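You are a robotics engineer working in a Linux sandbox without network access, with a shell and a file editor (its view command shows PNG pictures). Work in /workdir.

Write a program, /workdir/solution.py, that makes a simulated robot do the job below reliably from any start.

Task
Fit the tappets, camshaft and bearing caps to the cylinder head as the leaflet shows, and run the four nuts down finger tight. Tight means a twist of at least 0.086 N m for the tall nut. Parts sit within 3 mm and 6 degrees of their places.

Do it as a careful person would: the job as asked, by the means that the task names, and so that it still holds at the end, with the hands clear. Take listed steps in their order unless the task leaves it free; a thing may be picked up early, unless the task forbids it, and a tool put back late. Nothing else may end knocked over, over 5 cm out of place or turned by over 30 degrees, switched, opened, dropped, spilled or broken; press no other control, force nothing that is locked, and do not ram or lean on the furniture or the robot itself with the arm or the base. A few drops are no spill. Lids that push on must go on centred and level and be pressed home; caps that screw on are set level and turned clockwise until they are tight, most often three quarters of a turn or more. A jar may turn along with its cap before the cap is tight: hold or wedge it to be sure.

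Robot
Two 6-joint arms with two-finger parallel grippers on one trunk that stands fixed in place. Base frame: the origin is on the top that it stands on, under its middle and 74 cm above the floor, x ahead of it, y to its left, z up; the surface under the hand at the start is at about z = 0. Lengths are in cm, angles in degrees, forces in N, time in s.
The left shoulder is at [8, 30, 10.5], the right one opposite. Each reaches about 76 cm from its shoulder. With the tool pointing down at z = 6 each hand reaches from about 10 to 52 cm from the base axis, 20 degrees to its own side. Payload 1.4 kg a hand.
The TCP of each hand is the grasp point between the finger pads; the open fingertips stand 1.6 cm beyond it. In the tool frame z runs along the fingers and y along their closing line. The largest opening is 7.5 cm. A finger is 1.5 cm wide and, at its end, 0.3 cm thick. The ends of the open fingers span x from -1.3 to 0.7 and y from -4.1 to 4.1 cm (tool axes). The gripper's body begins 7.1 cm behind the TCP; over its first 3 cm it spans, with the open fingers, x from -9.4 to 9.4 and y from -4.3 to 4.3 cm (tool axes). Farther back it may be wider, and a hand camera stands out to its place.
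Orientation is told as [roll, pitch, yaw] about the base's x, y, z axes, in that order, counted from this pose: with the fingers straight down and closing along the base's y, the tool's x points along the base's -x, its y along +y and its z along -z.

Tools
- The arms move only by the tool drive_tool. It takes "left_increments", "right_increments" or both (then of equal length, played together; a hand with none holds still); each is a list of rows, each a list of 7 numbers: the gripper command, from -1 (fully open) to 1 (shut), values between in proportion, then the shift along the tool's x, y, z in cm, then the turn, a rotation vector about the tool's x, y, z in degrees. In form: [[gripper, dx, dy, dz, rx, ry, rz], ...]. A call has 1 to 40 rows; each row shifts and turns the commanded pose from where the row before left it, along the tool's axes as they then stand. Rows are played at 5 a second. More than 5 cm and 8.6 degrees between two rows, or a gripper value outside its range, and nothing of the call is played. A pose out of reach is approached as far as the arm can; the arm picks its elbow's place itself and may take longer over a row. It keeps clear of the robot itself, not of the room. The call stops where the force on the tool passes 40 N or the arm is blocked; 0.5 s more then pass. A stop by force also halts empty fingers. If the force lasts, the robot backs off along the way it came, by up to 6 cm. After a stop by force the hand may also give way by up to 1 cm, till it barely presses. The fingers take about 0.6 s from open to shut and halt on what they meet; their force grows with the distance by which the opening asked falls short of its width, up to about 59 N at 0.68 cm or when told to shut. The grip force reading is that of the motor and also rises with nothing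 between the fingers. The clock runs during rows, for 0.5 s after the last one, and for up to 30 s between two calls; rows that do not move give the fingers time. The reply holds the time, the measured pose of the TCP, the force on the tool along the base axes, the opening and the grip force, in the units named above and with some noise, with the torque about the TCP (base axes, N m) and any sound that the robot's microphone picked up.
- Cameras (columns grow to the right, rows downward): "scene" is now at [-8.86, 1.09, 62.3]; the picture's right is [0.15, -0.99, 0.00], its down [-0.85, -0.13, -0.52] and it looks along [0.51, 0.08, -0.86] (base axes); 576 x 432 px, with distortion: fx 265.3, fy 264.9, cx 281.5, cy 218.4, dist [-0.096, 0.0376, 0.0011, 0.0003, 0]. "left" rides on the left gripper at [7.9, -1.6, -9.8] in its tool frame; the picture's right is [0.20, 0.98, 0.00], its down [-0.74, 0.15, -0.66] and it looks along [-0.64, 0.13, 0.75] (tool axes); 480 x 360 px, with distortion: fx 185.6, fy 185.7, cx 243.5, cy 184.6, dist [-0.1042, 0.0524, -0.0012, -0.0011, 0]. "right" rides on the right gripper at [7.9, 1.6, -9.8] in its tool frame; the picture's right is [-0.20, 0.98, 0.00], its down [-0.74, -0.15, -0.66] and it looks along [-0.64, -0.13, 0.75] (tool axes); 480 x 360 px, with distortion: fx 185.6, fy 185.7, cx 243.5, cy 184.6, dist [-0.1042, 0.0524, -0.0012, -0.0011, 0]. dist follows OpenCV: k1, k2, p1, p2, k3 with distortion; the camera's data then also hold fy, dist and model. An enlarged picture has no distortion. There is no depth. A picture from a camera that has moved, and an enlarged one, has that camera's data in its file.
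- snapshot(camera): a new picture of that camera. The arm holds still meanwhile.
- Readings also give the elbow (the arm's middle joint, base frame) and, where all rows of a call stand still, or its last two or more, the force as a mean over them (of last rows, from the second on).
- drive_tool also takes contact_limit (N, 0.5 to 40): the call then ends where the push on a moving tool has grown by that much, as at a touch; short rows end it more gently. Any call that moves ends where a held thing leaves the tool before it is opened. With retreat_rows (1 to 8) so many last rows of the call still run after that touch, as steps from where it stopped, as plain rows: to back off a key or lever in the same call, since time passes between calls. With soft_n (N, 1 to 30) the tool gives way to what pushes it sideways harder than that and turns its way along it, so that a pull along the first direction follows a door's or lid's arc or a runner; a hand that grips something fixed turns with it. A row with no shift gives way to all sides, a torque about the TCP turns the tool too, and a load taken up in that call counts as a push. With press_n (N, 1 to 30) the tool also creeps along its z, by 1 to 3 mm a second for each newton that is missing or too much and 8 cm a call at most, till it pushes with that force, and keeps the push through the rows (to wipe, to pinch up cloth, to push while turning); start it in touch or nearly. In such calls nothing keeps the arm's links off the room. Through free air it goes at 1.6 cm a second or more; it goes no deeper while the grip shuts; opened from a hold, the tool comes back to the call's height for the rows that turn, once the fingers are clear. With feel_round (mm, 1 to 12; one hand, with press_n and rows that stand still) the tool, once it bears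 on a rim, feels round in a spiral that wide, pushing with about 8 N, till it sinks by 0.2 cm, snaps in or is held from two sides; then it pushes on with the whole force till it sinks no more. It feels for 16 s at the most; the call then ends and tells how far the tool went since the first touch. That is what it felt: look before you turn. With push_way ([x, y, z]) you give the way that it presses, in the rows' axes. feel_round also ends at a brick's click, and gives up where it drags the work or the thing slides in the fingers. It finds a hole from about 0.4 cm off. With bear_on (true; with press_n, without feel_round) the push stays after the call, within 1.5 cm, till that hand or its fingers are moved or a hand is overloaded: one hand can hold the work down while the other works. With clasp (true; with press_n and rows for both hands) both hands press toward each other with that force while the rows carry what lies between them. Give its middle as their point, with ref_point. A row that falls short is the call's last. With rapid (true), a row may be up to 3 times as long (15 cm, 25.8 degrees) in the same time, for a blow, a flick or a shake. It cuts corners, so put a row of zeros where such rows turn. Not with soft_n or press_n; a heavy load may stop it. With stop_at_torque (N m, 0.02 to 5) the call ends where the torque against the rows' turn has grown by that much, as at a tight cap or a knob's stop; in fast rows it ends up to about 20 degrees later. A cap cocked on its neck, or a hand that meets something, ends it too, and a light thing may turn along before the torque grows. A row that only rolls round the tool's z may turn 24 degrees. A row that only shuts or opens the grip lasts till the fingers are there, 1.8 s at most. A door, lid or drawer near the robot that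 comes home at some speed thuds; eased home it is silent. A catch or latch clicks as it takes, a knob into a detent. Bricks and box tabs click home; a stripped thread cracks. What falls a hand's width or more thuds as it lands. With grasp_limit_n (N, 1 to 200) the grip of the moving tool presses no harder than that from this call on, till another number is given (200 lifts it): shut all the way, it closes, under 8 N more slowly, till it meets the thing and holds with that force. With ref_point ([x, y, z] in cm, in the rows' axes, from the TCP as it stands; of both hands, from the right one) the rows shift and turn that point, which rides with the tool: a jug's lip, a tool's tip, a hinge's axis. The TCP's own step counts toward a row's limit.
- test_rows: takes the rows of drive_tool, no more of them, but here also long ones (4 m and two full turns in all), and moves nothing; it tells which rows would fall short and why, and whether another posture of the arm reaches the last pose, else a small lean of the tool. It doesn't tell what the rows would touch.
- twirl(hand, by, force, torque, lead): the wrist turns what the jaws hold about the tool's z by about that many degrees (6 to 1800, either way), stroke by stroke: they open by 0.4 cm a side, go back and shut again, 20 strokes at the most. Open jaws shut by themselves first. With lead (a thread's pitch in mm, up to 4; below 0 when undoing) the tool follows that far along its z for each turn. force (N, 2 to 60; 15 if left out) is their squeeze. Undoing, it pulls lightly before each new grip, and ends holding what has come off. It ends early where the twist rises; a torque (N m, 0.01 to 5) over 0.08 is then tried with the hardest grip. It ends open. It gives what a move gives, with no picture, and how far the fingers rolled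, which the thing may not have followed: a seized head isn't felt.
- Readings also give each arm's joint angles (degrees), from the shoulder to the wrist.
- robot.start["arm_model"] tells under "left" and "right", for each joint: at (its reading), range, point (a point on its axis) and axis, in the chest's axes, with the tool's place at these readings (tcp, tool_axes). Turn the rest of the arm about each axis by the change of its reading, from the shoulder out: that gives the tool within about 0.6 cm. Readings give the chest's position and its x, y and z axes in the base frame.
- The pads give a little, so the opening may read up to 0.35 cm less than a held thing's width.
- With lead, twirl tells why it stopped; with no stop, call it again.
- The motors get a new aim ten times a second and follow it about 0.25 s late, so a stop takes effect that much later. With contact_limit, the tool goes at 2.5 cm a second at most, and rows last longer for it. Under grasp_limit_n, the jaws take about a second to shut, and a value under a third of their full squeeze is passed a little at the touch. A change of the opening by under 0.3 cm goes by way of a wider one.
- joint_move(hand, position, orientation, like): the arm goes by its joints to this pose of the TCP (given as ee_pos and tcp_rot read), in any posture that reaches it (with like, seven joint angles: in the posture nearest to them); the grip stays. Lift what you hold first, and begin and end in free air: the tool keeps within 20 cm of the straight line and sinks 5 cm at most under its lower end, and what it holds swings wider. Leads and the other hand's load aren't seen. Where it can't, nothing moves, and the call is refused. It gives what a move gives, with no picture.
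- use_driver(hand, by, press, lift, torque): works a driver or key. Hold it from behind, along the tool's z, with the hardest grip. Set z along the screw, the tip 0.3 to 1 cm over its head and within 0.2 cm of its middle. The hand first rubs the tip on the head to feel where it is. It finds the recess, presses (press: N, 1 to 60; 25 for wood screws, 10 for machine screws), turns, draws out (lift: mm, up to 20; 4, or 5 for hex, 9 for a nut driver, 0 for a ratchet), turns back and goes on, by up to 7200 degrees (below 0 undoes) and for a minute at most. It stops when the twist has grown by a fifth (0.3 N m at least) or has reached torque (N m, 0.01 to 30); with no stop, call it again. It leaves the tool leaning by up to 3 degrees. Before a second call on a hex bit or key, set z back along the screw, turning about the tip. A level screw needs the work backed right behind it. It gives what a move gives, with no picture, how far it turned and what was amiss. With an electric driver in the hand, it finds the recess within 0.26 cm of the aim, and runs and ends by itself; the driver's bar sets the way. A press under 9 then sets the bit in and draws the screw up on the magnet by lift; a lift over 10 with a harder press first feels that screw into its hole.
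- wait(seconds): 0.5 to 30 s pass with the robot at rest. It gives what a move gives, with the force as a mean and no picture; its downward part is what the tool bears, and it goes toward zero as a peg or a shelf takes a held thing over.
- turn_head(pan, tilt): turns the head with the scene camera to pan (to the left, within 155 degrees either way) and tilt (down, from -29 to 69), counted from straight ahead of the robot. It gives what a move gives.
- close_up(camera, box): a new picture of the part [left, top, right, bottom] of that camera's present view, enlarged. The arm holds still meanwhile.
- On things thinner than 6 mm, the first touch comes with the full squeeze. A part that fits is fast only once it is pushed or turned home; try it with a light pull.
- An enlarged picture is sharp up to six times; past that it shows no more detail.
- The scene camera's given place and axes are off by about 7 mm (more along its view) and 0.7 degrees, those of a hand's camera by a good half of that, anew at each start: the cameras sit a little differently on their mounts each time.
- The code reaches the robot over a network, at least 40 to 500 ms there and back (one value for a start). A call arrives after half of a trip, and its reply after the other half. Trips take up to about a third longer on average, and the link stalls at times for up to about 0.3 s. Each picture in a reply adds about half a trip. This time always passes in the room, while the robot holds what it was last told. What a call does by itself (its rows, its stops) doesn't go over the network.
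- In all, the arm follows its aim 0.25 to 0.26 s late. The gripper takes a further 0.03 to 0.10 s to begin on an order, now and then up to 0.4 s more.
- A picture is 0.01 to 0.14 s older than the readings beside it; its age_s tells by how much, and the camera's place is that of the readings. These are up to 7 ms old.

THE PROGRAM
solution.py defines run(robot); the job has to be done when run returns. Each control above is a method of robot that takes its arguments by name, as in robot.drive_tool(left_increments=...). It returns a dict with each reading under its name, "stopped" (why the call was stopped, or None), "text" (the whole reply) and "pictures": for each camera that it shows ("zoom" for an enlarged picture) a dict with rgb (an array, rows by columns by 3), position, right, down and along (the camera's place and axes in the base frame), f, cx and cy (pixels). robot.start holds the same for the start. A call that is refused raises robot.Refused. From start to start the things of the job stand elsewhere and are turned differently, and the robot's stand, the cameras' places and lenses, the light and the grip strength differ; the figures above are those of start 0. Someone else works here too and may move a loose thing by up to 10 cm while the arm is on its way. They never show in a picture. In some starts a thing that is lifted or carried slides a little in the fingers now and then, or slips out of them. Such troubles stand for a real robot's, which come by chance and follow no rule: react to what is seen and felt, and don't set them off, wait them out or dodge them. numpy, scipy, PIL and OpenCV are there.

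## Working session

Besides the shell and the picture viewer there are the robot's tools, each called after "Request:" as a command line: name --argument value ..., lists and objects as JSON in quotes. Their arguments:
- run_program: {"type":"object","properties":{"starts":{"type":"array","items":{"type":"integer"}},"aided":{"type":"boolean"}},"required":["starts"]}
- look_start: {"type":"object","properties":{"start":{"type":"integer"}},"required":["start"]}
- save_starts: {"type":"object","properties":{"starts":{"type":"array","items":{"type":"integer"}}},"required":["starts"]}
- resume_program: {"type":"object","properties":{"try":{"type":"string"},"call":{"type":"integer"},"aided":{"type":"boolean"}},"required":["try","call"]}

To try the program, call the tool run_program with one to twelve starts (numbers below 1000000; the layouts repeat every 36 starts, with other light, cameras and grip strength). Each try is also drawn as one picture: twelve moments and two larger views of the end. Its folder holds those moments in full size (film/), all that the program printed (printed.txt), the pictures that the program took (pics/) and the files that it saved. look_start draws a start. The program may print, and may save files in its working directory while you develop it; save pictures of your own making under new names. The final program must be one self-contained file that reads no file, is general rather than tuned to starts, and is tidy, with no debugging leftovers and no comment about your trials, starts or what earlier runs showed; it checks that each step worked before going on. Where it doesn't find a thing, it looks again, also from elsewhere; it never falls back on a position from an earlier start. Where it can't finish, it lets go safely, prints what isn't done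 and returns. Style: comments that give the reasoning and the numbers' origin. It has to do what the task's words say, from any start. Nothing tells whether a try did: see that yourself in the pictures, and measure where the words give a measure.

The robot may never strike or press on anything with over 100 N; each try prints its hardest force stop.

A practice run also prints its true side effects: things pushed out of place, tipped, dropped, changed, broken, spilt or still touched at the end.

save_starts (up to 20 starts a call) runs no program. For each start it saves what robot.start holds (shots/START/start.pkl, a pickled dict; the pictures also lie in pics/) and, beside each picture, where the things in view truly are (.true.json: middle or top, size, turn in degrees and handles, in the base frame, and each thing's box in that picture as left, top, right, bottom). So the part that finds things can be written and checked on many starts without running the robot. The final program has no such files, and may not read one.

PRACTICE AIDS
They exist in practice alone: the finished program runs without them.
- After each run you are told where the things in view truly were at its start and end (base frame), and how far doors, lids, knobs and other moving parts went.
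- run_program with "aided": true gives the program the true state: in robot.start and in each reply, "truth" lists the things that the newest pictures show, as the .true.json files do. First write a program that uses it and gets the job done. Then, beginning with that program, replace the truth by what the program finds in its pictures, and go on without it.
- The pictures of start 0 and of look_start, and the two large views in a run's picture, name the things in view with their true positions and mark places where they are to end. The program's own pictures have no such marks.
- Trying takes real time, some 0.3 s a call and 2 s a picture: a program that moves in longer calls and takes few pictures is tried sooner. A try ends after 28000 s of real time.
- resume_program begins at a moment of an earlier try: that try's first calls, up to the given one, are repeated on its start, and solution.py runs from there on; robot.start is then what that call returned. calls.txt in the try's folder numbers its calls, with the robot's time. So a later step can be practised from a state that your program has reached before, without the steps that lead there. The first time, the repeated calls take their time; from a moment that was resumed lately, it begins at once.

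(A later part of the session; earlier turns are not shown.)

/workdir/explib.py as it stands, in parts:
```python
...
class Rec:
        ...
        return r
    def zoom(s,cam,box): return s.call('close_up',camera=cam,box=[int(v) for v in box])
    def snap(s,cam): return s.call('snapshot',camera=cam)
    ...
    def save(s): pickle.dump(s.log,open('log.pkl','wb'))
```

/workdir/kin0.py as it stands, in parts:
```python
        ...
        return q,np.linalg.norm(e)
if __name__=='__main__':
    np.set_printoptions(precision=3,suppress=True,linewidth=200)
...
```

View /workdir/v/a.png

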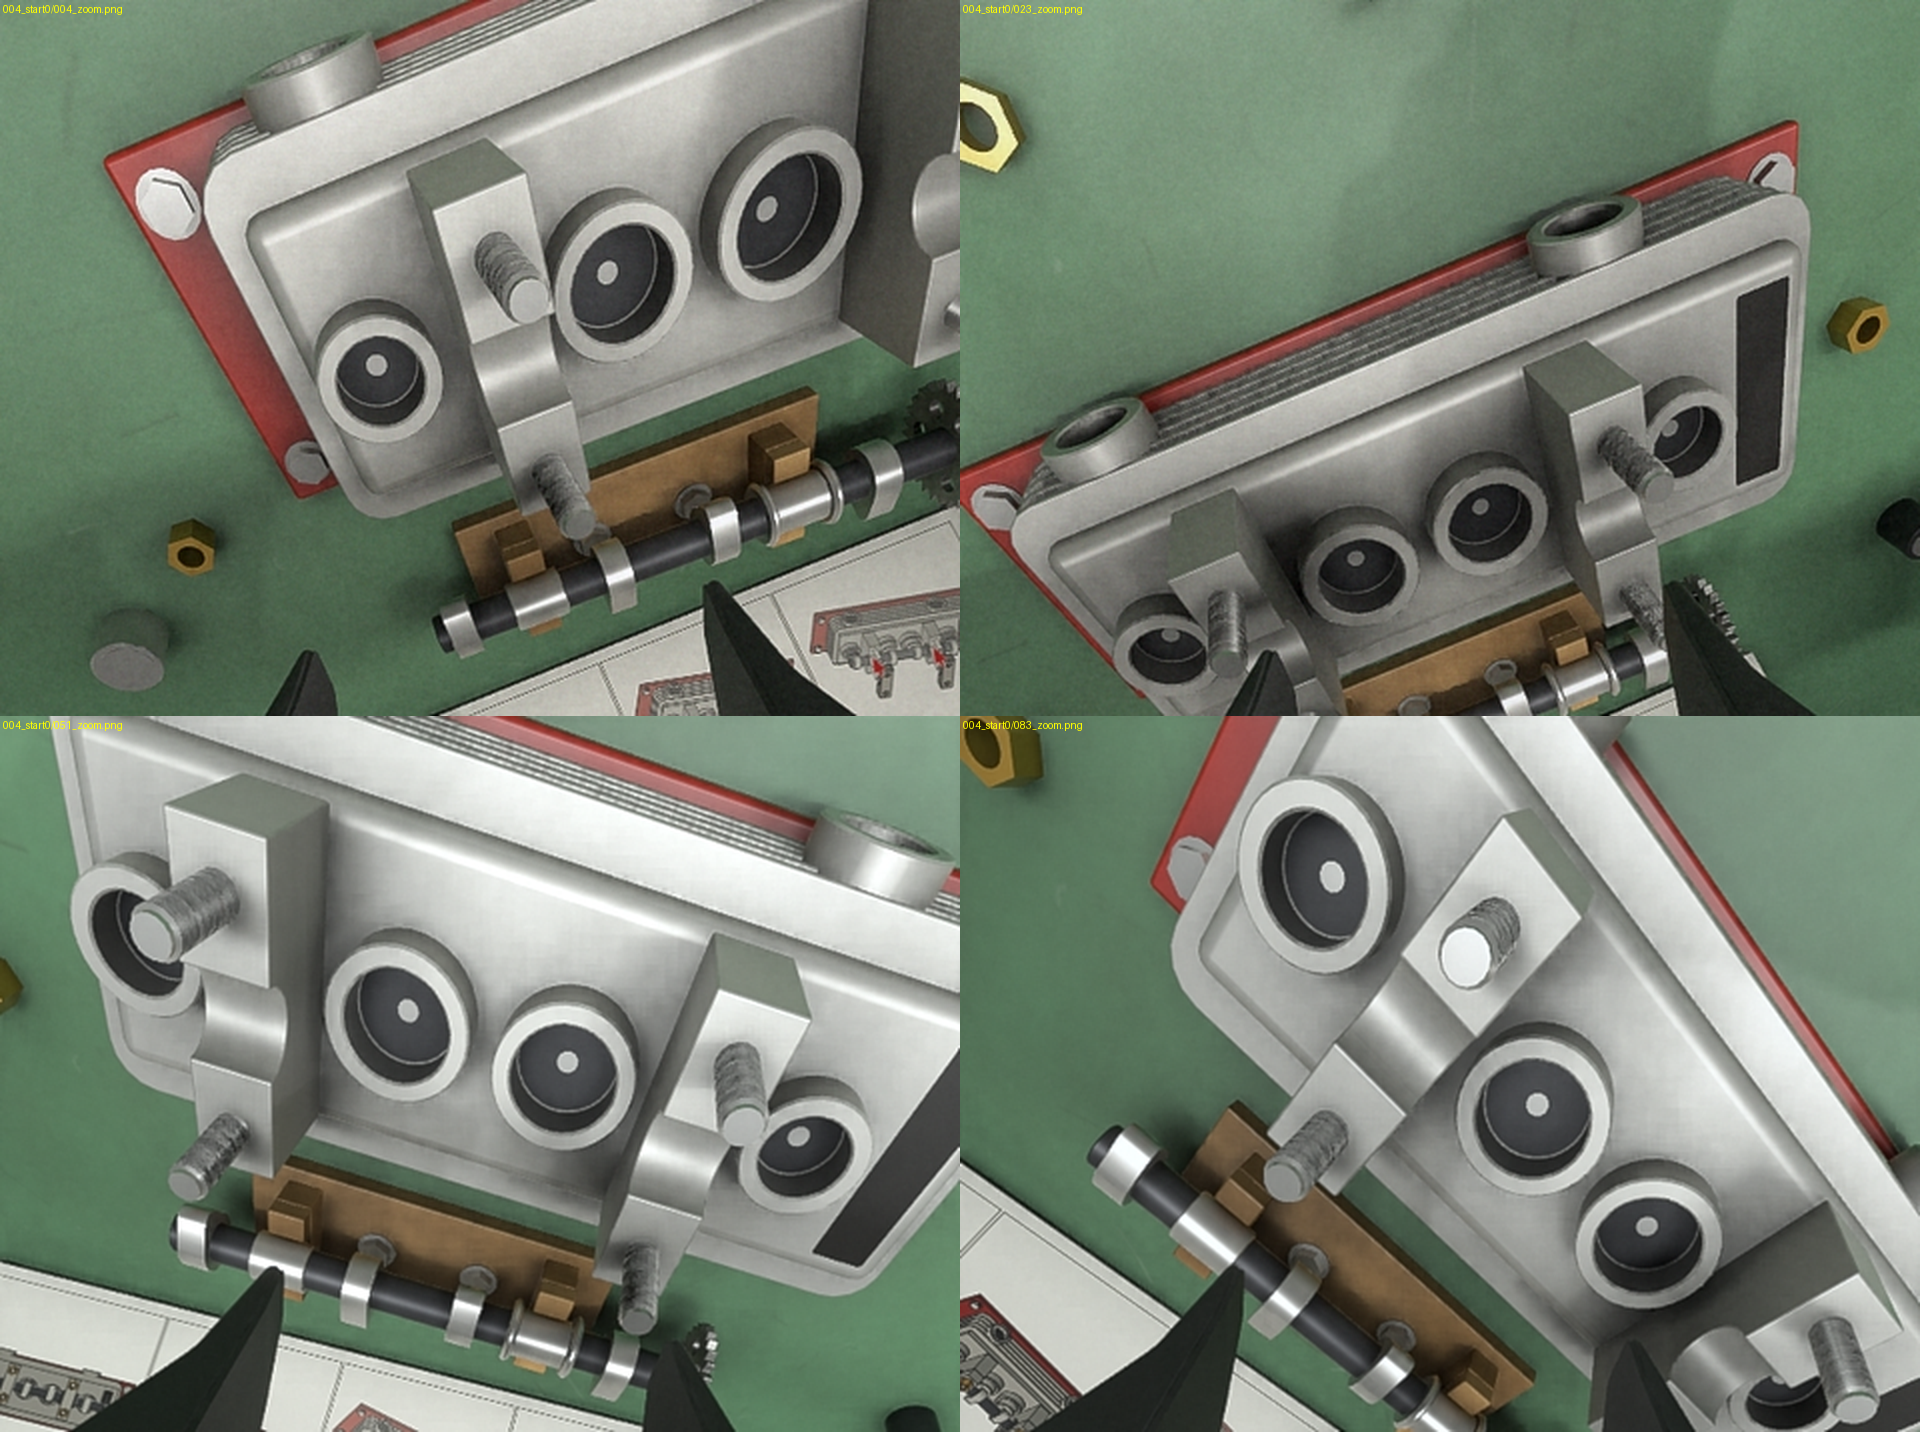

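```bash
cd /workdir; cat > ba0.py <<'EOF'
import numpy as np, json
from scipy.optimize import least_squares
from scipy.spatial.transform import Rotation as Rot
np.set_printoptions(precision=2,suppress=True,linewidth=200)
V={
'runs/004_start0/pics/004_zoom':((0,0),2,dict(d4=(376,365),d3=(607,272),d2=(767,208),s2n=(529,298),s2f=(577,521),t2no=(433,208),t2ni=(526,175),u2no=(408,170),u2ni=(488,141),p2n=(106,161),p2f=(298,497),N1=(191,557),L1=(127,663))),
'runs/004_start0/pics/023_zoom':((960,0),2,dict(d4=(1170,636),d3=(1356,558),d2=(1481,506),d1=(1670,427),s2n=(1228,664),s1n=(1659,486),t1ni=(1569,413),t1no=(1643,387),u1ni=(1526,368),u1no=(1588,342),kni=(1737,296),kno=(1788,276),kfo=(1779,469),kfi=(1737,485),p1n=(1797,122),N2=(1868,329))),
'runs/004_start0/pics/051_zoom':((0,716),2,dict(d3=(408,1010),d2=(567,1062),d1=(799,1136),s2n=(153,934),s2f=(187,1182),s1n=(743,1126),s1f=(637,1316),t2no=(165,805),t2ni=(266,836),u2no=(243,774),u2ni=(328,802),t2fi=(271,1176),t1ni=(719,990),t1no=(809,1020),u1ni=(715,933),u1no=(795,960),kfi=(813,1251),kfo=(860,1269))),
'runs/004_start0/pics/083_zoom':((960,716),2,dict(d4=(1332,876),d3=(1537,1104),d2=(1646,1226),s2n=(1463,956),s2f=(1286,1181),s1n=(1856,1405),t2no=(1506,817),t2ni=(1581,918))),
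'runs/002_start0/pics/006_zoom':((0,0),1.4,dict(d1=(227,311),d2=(382,332),d3=(488,346),d4=(647,366),s1f=(309,175),s1n=(285,278),s2f=(589,208),s2n=(577,314),p1n=(50,460),p2n=(739,552),p2f=(746,343),p1f=(108,263),kfo=(154,242),kfi=(189,245),kni=(156,367),kno=(118,363),N2=(25,304),t1no=(260,343),t1ni=(311,348),u1no=(264,393),u1ni=(313,397),t2ni=(541,378),t2no=(594,383),u2ni=(536,429),u2no=(585,433))),
}
names=sorted({k for v in V.values() for k in v[2]})
fixed={'N1':(37.2,-14.6,1.4),'N2':(33.2,26.0,1.4),'L1':(40.4,-19.7,2.6)}
cams=[json.load(open(k+'.json')) for k in V]
def res(x):
    P={n:x[3*i:3*i+3] for i,n in enumerate(names)}; r=[]
    for j,(k,(off,sc,pts)) in enumerate(V.items()):
        c=cams[j]; d=x[3*len(names)+6*j:][:6]
        R=Rot.from_rotvec(d[3:]).as_matrix()@np.array([c['right'],c['down'],c['along']]).T; t=c['position']+d[:3]
        for n,uv in pts.items():
            q=R.T@(P[n]-t); u=(np.array(uv)-off)/sc
            r+=list(c['f']*q[:2]/q[2]+[c['cx'],c['cy']]-u)
        r+=list(d[:3]/1.0)+list(np.degrees(d[3:])/(1 if j==4 else 4))
    for n in fixed: r+=list((P[n]-fixed[n])/0.04)
    for a,b in [('d1','d4'),('d2','d3'),('d1','d2'),('s1n','s1f'),('s2n','s2f'),('s1n','s2n'),('p1n','p2n'),('p1n','p1f'),('p2n','p2f'),('kni','kfi'),('kno','kfo')]: r.append((P[a][2]-P[b][2])/0.02)
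    return np.array(r)
x=np.r_[np.tile([30,5,5.],len(names)),np.zeros(6*len(V))]
s=least_squares(res,x)
print(np.sqrt(np.mean(s.fun**2)))
for i,n in enumerate(names): print(n,s.x[3*i:3*i+3])
for j in range(len(V)): d=s.x[3*len(names)+6*j:][:6]; print(d[:3],np.degrees(d[3:]))
EOF
python3 ba0.py
```

```text
0.46873703347521284
L1 [ 40.39 -19.69   2.59]
N1 [ 37.21 -14.61   1.41]
N2 [33.2 26.   1.4]
d1 [30.96 14.91  6.06]
d2 [30.95  7.72  6.06]
d3 [30.95  2.91  6.06]
d4 [30.96 -4.29  6.06]
kfi [34.42 17.45  6.09]
kfo [34.5  19.2   6.02]
kni [27.46 17.38  6.09]
kno [27.5  19.13  6.02]
p1f [36.91 22.86  0.66]
p1n [25.08 22.67  0.66]
p2f [36.91 -9.62  0.66]
p2n [25.1  -9.62  0.66]
s1f [33.58 11.26 12.95]
s1n [28.07 11.28 12.95]
s2f [33.64 -0.65 12.96]
s2n [28.09 -0.66 12.96]
t1ni [26.88 10.21  9.95]
t1no [26.88 12.3   9.99]
t2fi [-25.05  32.17  87.86]
t2ni [26.88  0.39  9.96]
t2no [26.84 -1.68 10.04]
u1ni [26.85 10.21  6.31]
u1no [26.93 12.4   6.02]
u2ni [26.94  0.36  6.  ]
u2no [26.91 -1.74  6.08]
[-0.01  0.13  0.07] [ 0.23  2.4  -4.49]
[ 0.19 -0.08 -0.25] [-0.22  2.66 -4.48]
[0.01 0.21 0.03] [0.77 0.32 2.  ]
[-0.09  0.24 -0.09] [0.68 0.28 1.5 ]
[ 0.25  0.33 -0.73] [-0.79 -0.11 -0.42]
```

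```bash
cd /workdir; mkdir -p src; cat > src/a_geom.py <<'EOF'
import itertools

import cv2
import numpy as np
from scipy.spatial import ConvexHull
from scipy.spatial.transform import Rotation

X, Y, Z = np.eye(3)


# ---------------------------------------------------------------- poses (4 x 4, cm)

def unit(v):
    v = np.asarray(v, float)
    return v / np.maximum(np.linalg.norm(v, axis=-1, keepdims=True), 1e-12)


def turn(vector):
    """Rotation matrix of a rotation vector in radians."""
    return cv2.Rodrigues(np.asarray(vector, float))[0]


def turn_of(R):
    return Rotation.from_matrix(R).as_rotvec()


def about(axis, degrees):
    return turn(unit(axis) * np.radians(degrees))


def pose(p=(0, 0, 0), R=None):
    T = np.eye(4)
    T[:3, 3] = p
    if R is not None:
        T[:3, :3] = R
    return T


def flat_pose(x, y, z, yaw):
    return pose((x, y, z), about(Z, yaw))


def inv(T):
    return pose(-T[:3, :3].T @ T[:3, 3], T[:3, :3].T)


def apply(T, points):
    return np.asarray(points, float) @ T[:3, :3].T + T[:3, 3]


def nudge(T, d):
    """T shifted by d[:3] and turned by d[3:], both in its own axes."""
    return T @ pose(d[:3], turn(d[3:]))


def gap(A, B):
    """The nudge that takes A to B."""
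    D = inv(A) @ B
    return np.r_[D[:3, 3], turn_of(D[:3, :3])]


def angle_between(a, b):
    return float(np.degrees(np.arccos(np.clip(unit(a) @ unit(b), -1, 1))))


def yaw_of(v):
    return float(np.degrees(np.arctan2(v[1], v[0])))


def wrap(angle, period=360.0):
    return (angle + period / 2) % period - period / 2


def prior_of(shift, degrees):
    """Information matrix of a pose known to so many cm and degrees (each one number or three)."""
    sd = np.r_[np.ones(3) * shift, np.ones(3) * np.radians(degrees)]
    return np.diag(1 / sd ** 2)


# ---------------------------------------------------------------- convex solids

class Solid:
    """A convex body as the planes that bound it; it hides edges and stands in the hand's way."""

    def __init__(self, corners, planes=None):
        self.corners = np.asarray(corners, float)
        if planes is None:
            planes = np.unique(np.round(ConvexHull(self.corners).equations, 4), axis=0)
        self.planes = planes
        self.middle = self.corners.mean(0)
        self.radius = np.linalg.norm(self.corners - self.middle, axis=1).max()

    def moved(self, T):
        normals = self.planes[:, :3] @ T[:3, :3].T
        return Solid(apply(T, self.corners), np.c_[normals, self.planes[:, 3] - normals @ T[:3, 3]])

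    def distance(self, points):
        """Lower bound of the distance of points, below 0 inside."""
        return (points @ self.planes[:, :3].T + self.planes[:, 3]).max(-1)

    def hides(self, eye, points, grow=0.0):
        """Which of the points lie behind the solid, seen from the eye."""
        rate = (points - eye) @ self.planes[:, :3].T
        room = grow - (self.planes[:, :3] @ eye + self.planes[:, 3])
        t = room / np.where(np.abs(rate) < 1e-9, 1e-9, rate)
        enter = np.where(rate < -1e-9, t, -np.inf).max(1)
        leave = np.where(rate >= -1e-9, t, np.inf).min(1)
        return (enter < leave) & (enter < 1) & (leave > 0)


def box(xs, ys, zs):
    return Solid(list(itertools.product(xs, ys, zs)))


def ring_points(centre, radius, n, axis=Z, phase=0.0):
    u = X if abs(axis[0]) < 0.5 else Y
    a = phase + np.arange(n) * 2 * np.pi / n
    return np.asarray(centre, float) + radius * (np.outer(np.cos(a), u) + np.outer(np.sin(a), np.cross(axis, u)))


def drum(a, b, radius, n=16):
    axis = unit(np.subtract(b, a))
    return Solid(np.r_[ring_points(a, radius, n, axis), ring_points(b, radius, n, axis)])


def moved(solids, T):
    return [s.moved(T) for s in solids]
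EOF
cat > src/b_vision.py <<'EOF'


# ---------------------------------------------------------------- pictures and edge fitting

class View:
    """An undistorted picture. `read` is the camera's pose as the robot tells it."""

    def __init__(self, picture):
        self.rgb = np.asarray(picture["rgb"], np.float32)
        self.f, self.c = float(picture["f"]), np.array([picture["cx"], picture["cy"]], float)
        if "dist" in picture:
            lens = np.array([[self.f, 0, self.c[0]], [0, picture["fy"], self.c[1]], [0, 0, 1]])
            ideal = np.array([[self.f, 0, self.c[0]], [0, self.f, self.c[1]], [0, 0, 1]])
            self.rgb = cv2.undistort(self.rgb, lens, np.asarray(picture["dist"], float), None, ideal)
        else:
            self.c -= 0.5  # an enlarged picture counts from the corner of its first pixel
        axes = np.array([picture["right"], picture["down"], picture["along"]], float).T
        self.read = pose(picture["position"], Rotation.from_matrix(axes).as_matrix())
        self.size = np.array(self.rgb.shape[1::-1])
        self._soft = {}

    def soft(self, sigma):
        if sigma not in self._soft:
            self._soft[sigma] = cv2.GaussianBlur(self.rgb, (0, 0), sigma)
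        return self._soft[sigma]

    def pixel(self, points):
        """Pixels of points in the camera's axes."""
        return self.c + self.f * points[..., :2] / np.maximum(points[..., 2:], 1e-3)

    def ray(self, pixels):
        pixels = np.asarray(pixels, float)
        return np.concatenate([(pixels - self.c) / self.f, np.ones(pixels.shape[:-1] + (1,))], -1)

    def inside(self, pixels, border=0):
        return ((pixels >= border) & (pixels <= self.size - 1 - border)).all(-1)

    def colours(self, pixels, sigma=0.7):
        flat = pixels.reshape(-1, pixels.shape[-2], 2).astype(np.float32)
        got = cv2.remap(self.soft(sigma), flat, None, cv2.INTER_LINEAR, borderMode=cv2.BORDER_REPLICATE)
        return got.reshape(pixels.shape[:-1] + (3,))


# What is expected across an edge, as weights on the relative change of red, green and blue toward
# its inner side. Relative changes are the same under any brightness and colour cast.
ANY = np.zeros(3)
BRIGHT = np.ones(3) / 3
DARK = -BRIGHT
RED = np.array([0.6, -0.6, 0.0])
BRASS = np.array([0.7, 0.0, -0.7])
NOT_GREEN = np.array([1.0, -1.6, 0.6])


class Edges:
    """Sample points on the edges of a model: place, direction, inner side, expected change, label."""

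    def __init__(self):
        self.parts = []

    def add(self, points, tangents, inner, kind, label):
        n = len(points)
        if n:
            full = [np.broadcast_to(np.asarray(v, float), (n, 3)) for v in (points, tangents, inner, kind)]
            self.parts.append((np.concatenate(full, 1), [label] * n))

    def line(self, a, b, inner, kind, label, step):
        a, b = np.asarray(a, float), np.asarray(b, float)
        n = max(1, int(np.linalg.norm(b - a) / step))
        self.add(a + np.outer((np.arange(n) + 0.5) / n, b - a), unit(b - a), inner, kind, label)

    def circle(self, centre, radius, kind, label, n, axis=Z, keep=None):
        """`keep` picks samples by their outward direction."""
        out = ring_points((0, 0, 0), 1.0, n, axis, 0.1)
        if keep is not None:
            out = out[keep(out)]
        self.add(np.asarray(centre) + radius * out, np.cross(axis, out), -out, kind, label)

    def flanks(self, a, b, radius, eye, kind, label, step):
        """The two outlines of a cylinder from a to b."""
        a, b = np.asarray(a, float), np.asarray(b, float)
        axis = unit(b - a)
        toward = (eye - a) - axis * ((eye - a) @ axis)
        cos = min(radius / max(np.linalg.norm(toward), 1e-6), 1.0)
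        for side in (-1, 1):
            out = cos * unit(toward) + side * np.sqrt(1 - cos ** 2) * np.cross(axis, unit(toward))
            self.line(a + radius * out, b + radius * out, -out, kind, label, step)

    def prism(self, outline, z0, z1, eye, outer, crease, label, step, trim=0.08):
        """An upright prism over a counter-clockwise outline: `outer` on its contour, `crease` inside it."""
        corners = np.c_[np.asarray(outline, float), np.zeros(len(outline))]
        along = unit(np.roll(corners, -1, 0) - corners)
        out = np.cross(along, Z)
        seen = ((eye - corners) * out).sum(1) > 0
        for i, a in enumerate(corners):
            a0, b0 = a + trim * along[i], corners[(i + 1) % len(corners)] - trim * along[i]
            for z, face_seen, inward in ((z1, eye[2] > z1, -Z), (z0, eye[2] < z0, Z)):
                if face_seen != seen[i]:
                    self.line(a0 + z * Z, b0 + z * Z, -out[i] if face_seen else inward, outer, label, step)
                elif face_seen and crease is not None:
                    self.line(a0 + z * Z, b0 + z * Z, -out[i], crease, label + " crease", step)
            if seen[i] != seen[i - 1] and z1 - z0 > 4 * trim:
                self.line(a + (z0 + trim) * Z, a + (z1 - trim) * Z, along[i] if seen[i] else -along[i - 1],
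                          outer, label, step)

    def include(self, other, T):
        for data, labels in other.parts:
            p, t, s = apply(T, data[:, :3]), data[:, 3:6] @ T[:3, :3].T, data[:, 6:9] @ T[:3, :3].T
            self.parts.append((np.c_[p, t, s, data[:, 9:]], labels))

    def arrays(self):
        data = np.concatenate([p[0] for p in self.parts])
        return data[:, :3], data[:, 3:6], data[:, 6:9], data[:, 9:], np.concatenate([p[1] for p in self.parts])


class Sampled:
    """The edge samples of a model that a view shows, for the model at T in the camera's axes."""

    def __init__(self, view, model, T, screens):
        eye = inv(T)[:3, 3]
        points, tangents, inner, kinds, labels = model.edges(eye).arrays()
        q = apply(T, points)
        keep = (q[:, 2] > 2) & view.inside(view.pixel(q), 3)
        # A sample lies on its own body, so that body is shrunk a little; other things are grown.
        for solid in model.solids:
            keep[keep] = ~solid.hides(eye, points[keep], -0.06)
        for solid in screens:
            keep[keep] = ~solid.hides(np.zeros(3), q[keep], 0.1)
        self.points, self.kinds, self.labels, q = points[keep], kinds[keep], labels[keep], q[keep]
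        self.pixels = view.pixel(q)
        self.along = unit(view.pixel(q + 0.01 * tangents[keep] @ T[:3, :3].T) - self.pixels)
        across = self.along[:, ::-1] * [1, -1]
        inward = view.pixel(q + 0.01 * inner[keep] @ T[:3, :3].T) - self.pixels
        self.normals = across * np.where((across * inward).sum(1) < 0, -1, 1)[:, None]
        # How far each sample moves across its edge, in pixels, for a nudge of the model.
        g = view.f / q[:, 2:] * np.c_[self.normals, -(self.normals * q[:, :2]).sum(1) / q[:, 2]] @ T[:3, :3]
        self.jacobian = np.c_[g, np.cross(self.points, g)]


def strength(change, kinds):
    """0 to 1: how well relative colour changes match what is expected; 4 % a pixel counts half."""
    signed = np.maximum((change * kinds).sum(-1), 0)
    s = np.where(np.abs(kinds).sum(-1) > 0, signed, np.sqrt((change ** 2).mean(-1)))
    return s / (s + 0.04)


def find_edges(view, s, reach):
    """For each sample the offset across its edge (px) of the likeliest edge within reach, and its strength."""
    step = max(0.5, reach / 10)
    sigma = 0.7 if step < 0.8 else 1.2 if step < 1.6 else 2.0
    offsets = np.arange(-np.ceil(reach / step) - 4, np.ceil(reach / step) + 5) * step
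    grid = s.pixels[:, None] + offsets[None, :, None] * s.normals[:, None]
    colour = sum(view.colours(grid + k * s.along[:, None], sigma) for k in (-1.2, 0, 1.2)) / 3
    # Dividing by a wide mean, not by the pixel itself, keeps the edge from creeping to its dark side.
    level = cv2.blur(colour, (9, 1), borderType=cv2.BORDER_REPLICATE) + 20
    slope = np.gradient(colour, step, axis=1)
    match = strength(slope / level * (sigma / 0.7) ** 0.5, s.kinds[:, None])
    peak = np.zeros_like(match, bool)
    peak[:, 3:-3] = (match[:, 3:-3] >= match[:, 2:-4]) & (match[:, 3:-3] > match[:, 4:-2])
    merit = np.where(peak, match ** 2 * np.exp(-2 * (offsets / reach) ** 2), 0)
    rows, best = np.arange(len(merit)), merit.argmax(1).clip(3, len(offsets) - 4)
    found = np.where(merit[rows, best] > 0, match[rows, best], 0)
    # The place itself is the peak of the plain slope, taken along the colour change that was found.
    plain = (slope * unit(slope[rows, best])[:, None]).sum(-1)
    for _ in range(2):
        best += np.stack([plain[rows, best + k] for k in (-1, 0, 1)]).argmax(0) - 1
    a, b, c = (plain[rows, best + k] for k in (-1, 0, 1))
    return offsets[best] + step * np.clip(0.5 * (a - c) / np.minimum(a - 2 * b + c, -1e-6), -0.5, 0.5), found


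class Fit:
    """A model's pose T in the camera's axes, with what the picture alone tells of it (info)."""

    def __init__(self, T, info=None, labels=(), hits=()):
        self.T, self.info = T, np.zeros((6, 6)) if info is None else info
        self.labels, self.hits = np.asarray(labels, str), np.asarray(hits, float)
        self.count = len(self.hits)
        self.score = float(self.hits.mean()) if self.count else 0.0

    def share(self, word):
        """Mean match and number of the samples whose label holds the word."""
        mine = np.char.find(self.labels, word) >= 0
        return (float(self.hits[mine].mean()) if mine.any() else 0.0), int(mine.sum())


def fit_edges(view, model, T, prior, reach=6.0, screens=(), expected=None):
    """Pull the model onto the picture's edges, searching ever less widely.

    The prior holds it to `expected` (T if None); screens are solids in the camera's axes that hide it.
    """
    expected = T if expected is None else expected
    reaches = [2.5, 2.5]
    while reaches[0] < reach:
        reaches.insert(0, reaches[0] * 1.5)
    for width in reaches:
        s = Sampled(view, model, T, screens)
        if len(s.points) < 8:
            return Fit(T)
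        offset, found = find_edges(view, s, width)
        scale, d, pull = 0.3 * width, np.zeros(6), gap(T, expected)
        for _ in range(5):
            near = 1 / (1 + ((offset - s.jacobian @ d) / scale) ** 2)
            # Neighbouring samples share their errors, so each counts as if it were 1 px off.
            w = found ** 2 * near ** 2 / max(1.0, scale) ** 2
            info = s.jacobian.T @ (w[:, None] * s.jacobian)
            d = np.linalg.solve(info + prior, s.jacobian.T @ (w * offset) + prior @ pull)
        T = nudge(T, d)
    hits = np.clip(found / 0.5, 0, 1) * np.exp(-0.5 * ((offset - s.jacobian @ d) / 1.0) ** 2)
    return Fit(T, info, s.labels, hits)


def best_shifts(view, model, T, reach, screens=(), count=1):
    """The shifts in the picture (px), within reach, that lay the model's edges best on the picture's."""
    s = Sampled(view, model, T, screens)
    if len(s.points) < 8:
        return [(0.0, np.zeros(2))]
    pick = slice(None, None, 1 + len(s.points) // 300)
    step = 2 if reach < 30 else 3
    image = view.soft(0.6 * step)
    level = view.soft(4.0) + 20
    gx, gy = np.gradient(image, axis=1) / level, np.gradient(image, axis=0) / level
    axis = np.arange(-int(reach // step), int(reach // step) + 1) * step
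    shifts = np.stack(np.meshgrid(axis, axis), -1).reshape(-1, 2)
    at = np.rint(s.pixels[pick][:, None] + shifts).astype(int)
    ok = view.inside(at)
    u, v = np.clip(at, 0, view.size - 1).transpose(2, 0, 1)
    n = s.normals[pick][:, None, None]
    across = gx[v, u] * n[..., 0] + gy[v, u] * n[..., 1]
    lengthwise = gy[v, u] * n[..., 0] - gx[v, u] * n[..., 1]
    aligned = (across ** 2).sum(-1) / ((across ** 2 + lengthwise ** 2).sum(-1) + 1e-9)
    score = (strength(1.5 * across, s.kinds[pick][:, None]) * aligned ** 2 * ok).mean(0)
    best = []
    for _ in range(count):
        i = score.argmax()
        best.append((float(score[i]), shifts[i].astype(float)))
        score[np.linalg.norm(shifts - shifts[i], axis=1) < 3 * step] = 0
    return best


def swung(view, T, shift, point=(0, 0, 0)):
    """T as it would be if the camera were turned so that the model's point moves by shift pixels."""
    q = apply(T, point)
    a, b = unit(q), unit(view.ray(view.pixel(q) + shift))
    return pose(R=turn(np.cross(a, b))) @ T
EOF
cat > dev.py <<'EOF'
import pickle, json, glob, sys, os, time
import numpy as np
np.set_printoptions(precision=2,suppress=True,linewidth=200)
def load_src(upto='z'):
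    g={}
    src=''.join(open(f).read() for f in sorted(glob.glob('/workdir/src/*.py')) if os.path.basename(f)[0]<=upto)
    open('/tmp/_src.py','w').write(src)
    exec(compile(src,'/tmp/_src.py','exec'),g)
    return {k:v for k,v in g.items() if not k.startswith('__')}
def draw(view,model,T,screens=(),scale=2,g=None,img=None,color=None):
    import cv2
    s=g['Sampled'](view,model,T,screens)
    if img is None: img=cv2.resize(view.rgb,None,fx=scale,fy=scale,interpolation=cv2.INTER_CUBIC).clip(0,255).astype(np.uint8)
    if len(s.points)==0: return img
    off,found=g['find_edges'](view,s,2.5)
    for p,a,o,f in zip(s.pixels,s.along,off,found):
        c=color or ((0,255,255) if f>0.3 and abs(o)<1 else (255,0,255))
        q=(p+0.5)*scale-0.5
        cv2.line(img,tuple(np.rint((q-a*2)*16).astype(int)),tuple(np.rint((q+a*2)*16).astype(int)),c,1,cv2.LINE_AA,4)
    return img
def sheet(out,imgs,cols=2,labels=None):
    from PIL import Image, ImageDraw
    w=max(i.shape[1] for i in imgs); h=max(i.shape[0] for i in imgs)
    W=Image.new('RGB',(w*cols,h*((len(imgs)+cols-1)//cols))); d=ImageDraw.Draw(W)
    for k,i in enumerate(imgs):
        W.paste(Image.fromarray(np.clip(i,0,255).astype(np.uint8)),((k%cols)*w,(k//cols)*h))
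        if labels: d.text(((k%cols)*w+3,(k//cols)*h+3),str(labels[k]),fill=(255,255,0))
    W.save(out)
EOF
cat > headfit.py <<'EOF'
from dev import *
G=load_src('b'); globals().update(G)
D=dict(px=6.0,py0=-15.0,py1=17.5,pz=0.65,bx=5.3,by0=-12.4,by1=15.0,bz=5.4,br=1.5,kx=3.5,ky0=12.1,ky1=13.9,dz=6.03,rz=7.2,rl=1.52,rs=1.27,wall=0.48,b2=2.4,b1=9.6,dot=0.3,dotz=6.06,tx=4.1,ty=6.0,tw=1.05,tz=10.0,sad=1.1,sx=2.8,sr=0.5,sz=13.0,sc=0.4)
class Head:
    def __init__(s,D):
        s.D=D; d=type('d',(),D)
        s.solids=[box((-d.bx,d.bx),(d.by0+1,d.by1-1),(0,d.bz)),box((-d.bx+1,d.bx-1),(d.by0,d.by1),(0,d.bz))]
        for y in (-d.ty,d.ty):
            s.solids.append(box((-d.tx,d.tx),(y-d.tw,y+d.tw),(5,d.tz-d.sad)))
            for sg in (-1,1):
                s.solids.append(box((sg*d.sad,sg*d.tx),(y-d.tw,y+d.tw),(5,d.tz)))
                s.solids.append(drum((sg*d.sx,y,d.tz),(sg*d.sx,y,d.sz-0.1),d.sr))
    def edges(s,eye):
        d=type('d',(),s.D); e=Edges()
        e.prism([(-d.px,d.py0),(d.px,d.py0),(d.px,d.py1),(-d.px,d.py1)],0.0,d.pz,eye,RED,None,'plate',0.63,0.3)
        for sg in (-1,1):
            e.line((sg*d.bx,d.by0+2,d.bz),(sg*d.bx,d.by1-2,d.bz),(-sg,0,0),ANY,'body',0.63)
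        e.line((-d.bx+2,d.by0,d.bz),(d.bx-2,d.by0,d.bz),Y,ANY,'body',0.63)
        e.line((-d.bx+2,d.by1,d.bz),(d.bx-2,d.by1,d.bz),-Y,ANY,'body',0.63)
        e.prism([(-d.kx,d.ky0),(d.kx,d.ky0),(d.kx,d.ky1),(-d.kx,d.ky1)],d.dz-0.001,d.dz,eye,DARK,DARK,'slot',0.37,0.15)
        for y,r in ((-d.b1,d.rs),(-d.b2,d.rl),(d.b2,d.rl),(d.b1,d.rs)):
            e.circle((0,y,d.rz),r,DARK,'bore',32)
            e.circle((0,y,d.rz),r+d.wall,ANY,'boss',24)
            e.circle((0,y,d.dotz),d.dot,BRIGHT,'dot',10)
        for y in (-d.ty,d.ty):
            for sg in (-1,1):
                xs=sorted((sg*d.sad,sg*d.tx))
                o=[(xs[0],y-d.tw),(xs[1],y-d.tw),(xs[1],y+d.tw),(xs[0],y+d.tw)]
                for i in range(4):
                    e.line((*o[i],d.tz),(*o[(i+1)%4],d.tz),X,ANY,'tower',0.37)
                for w in (-1,1): e.line((sg*d.tx,y+w*d.tw,6.4),(sg*d.tx,y+w*d.tw,d.tz),X,ANY,'towerv',0.47)
                e.flanks((sg*d.sx,y,d.tz+0.2),(sg*d.sx,y,d.sz-0.2),d.sr,eye,ANY,'stud',0.31)
                e.circle((sg*d.sx,y,d.sz),d.sc,ANY,'studtop',12)
        return e
def views(log):
    out=[]
    last=None
    for i,(n,kw,r) in enumerate(log):
        if 'time_s' in r: last=r
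        if n=='close_up': out.append((kw['camera'],View(r['pictures']['zoom']),last,i))
    return out
if __name__=='__main__':
    L=pickle.load(open('runs/004_start0/log.pkl','rb'))
    H=flat_pose(30.95,5.3,0,0); m=Head(D)
    imgs=[];res=[]
    for cam,v,last,i in views(L):
        if cam=='scene': continue
        C=v.read.copy()
        C[:3,:3]=turn(np.radians([0,2.5,-4.5] if cam=='right' else [0.7,0.3,1.8]))@C[:3,:3]
        T=inv(C)@H
        t=time.time()
        sc,sh=best_shifts(v,m,T,30)[0]
        T2=swung(v,T,sh,apply(inv(T),v.ray(v.size/2)*20))
        f=fit_edges(v,m,T2,prior_of(2,4),12)
        print(cam,i,sc,sh,f.score,f.count,time.time()-t)
        imgs.append(draw(v,m,f.T,g=G,scale=1)); res.append((cam,v,f.T,last))
    sheet('v/a.png',imgs,4)
    pickle.dump([r[2] for r in res],open('/tmp/T004.pkl','wb'))
EOF
python3 headfit.py
```

```text
right 4 0.6551712797301502 [-3.  0.] 0.8089550825601006 430 0.09358644485473633
right 8 0.39209579228066344 [ 0. 15.] 0.7503240635714813 604 0.0975499153137207
right 12 0.322739672147243 [-6. 24.] 0.7136016959420528 550 0.08809804916381836
right 16 0.6174079777724385 [-3. 15.] 0.7977199698686867 330 0.08347773551940918
right 20 0.5707534131895285 [3. 0.] 0.7804669215519504 665 0.08431816101074219
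right 24 0.3696622764947145 [-12.  27.] 0.6771147676600814 438 0.08411502838134766
right 28 0.32770505243603865 [-12.  24.] 0.7469845428718941 370 0.0718073844909668
right 32 0.5035390376322163 [-9. -3.] 0.7843018587793651 464 0.08720564842224121
right 36 0.4929644382583635 [9. 6.] 0.7271197028482989 564 0.095550537109375
left 43 0.6009626118361464 [-6.  0.] 0.7928782013214646 624 0.08440780639648438
left 47 0.5142366499128201 [-6.  6.] 0.7504550334301545 349 0.07147407531738281
left 51 0.44723418608642285 [-3.  6.] 0.6592724797804553 306 0.07005190849304199
left 55 0.6790762458181282 [-6.  9.] 0.832246260012334 222 0.07825994491577148
left 59 0.6139368055626531 [-6.  0.] 0.7667301036691201 449 0.0851743221282959
left 63 0.4813550556204779 [3. 9.] 0.7148686526271524 510 0.08985710144042969
left 67 0.4648569320298114 [-6. 12.] 0.7179229137383818 169 0.060843467712402344
left 71 0.6037022048332522 [-3.  0.] 0.7969663487872428 525 0.09325075149536133
left 75 0.5493447596038622 [-6.  0.] 0.7592660512450474 425 0.07685351371765137
```

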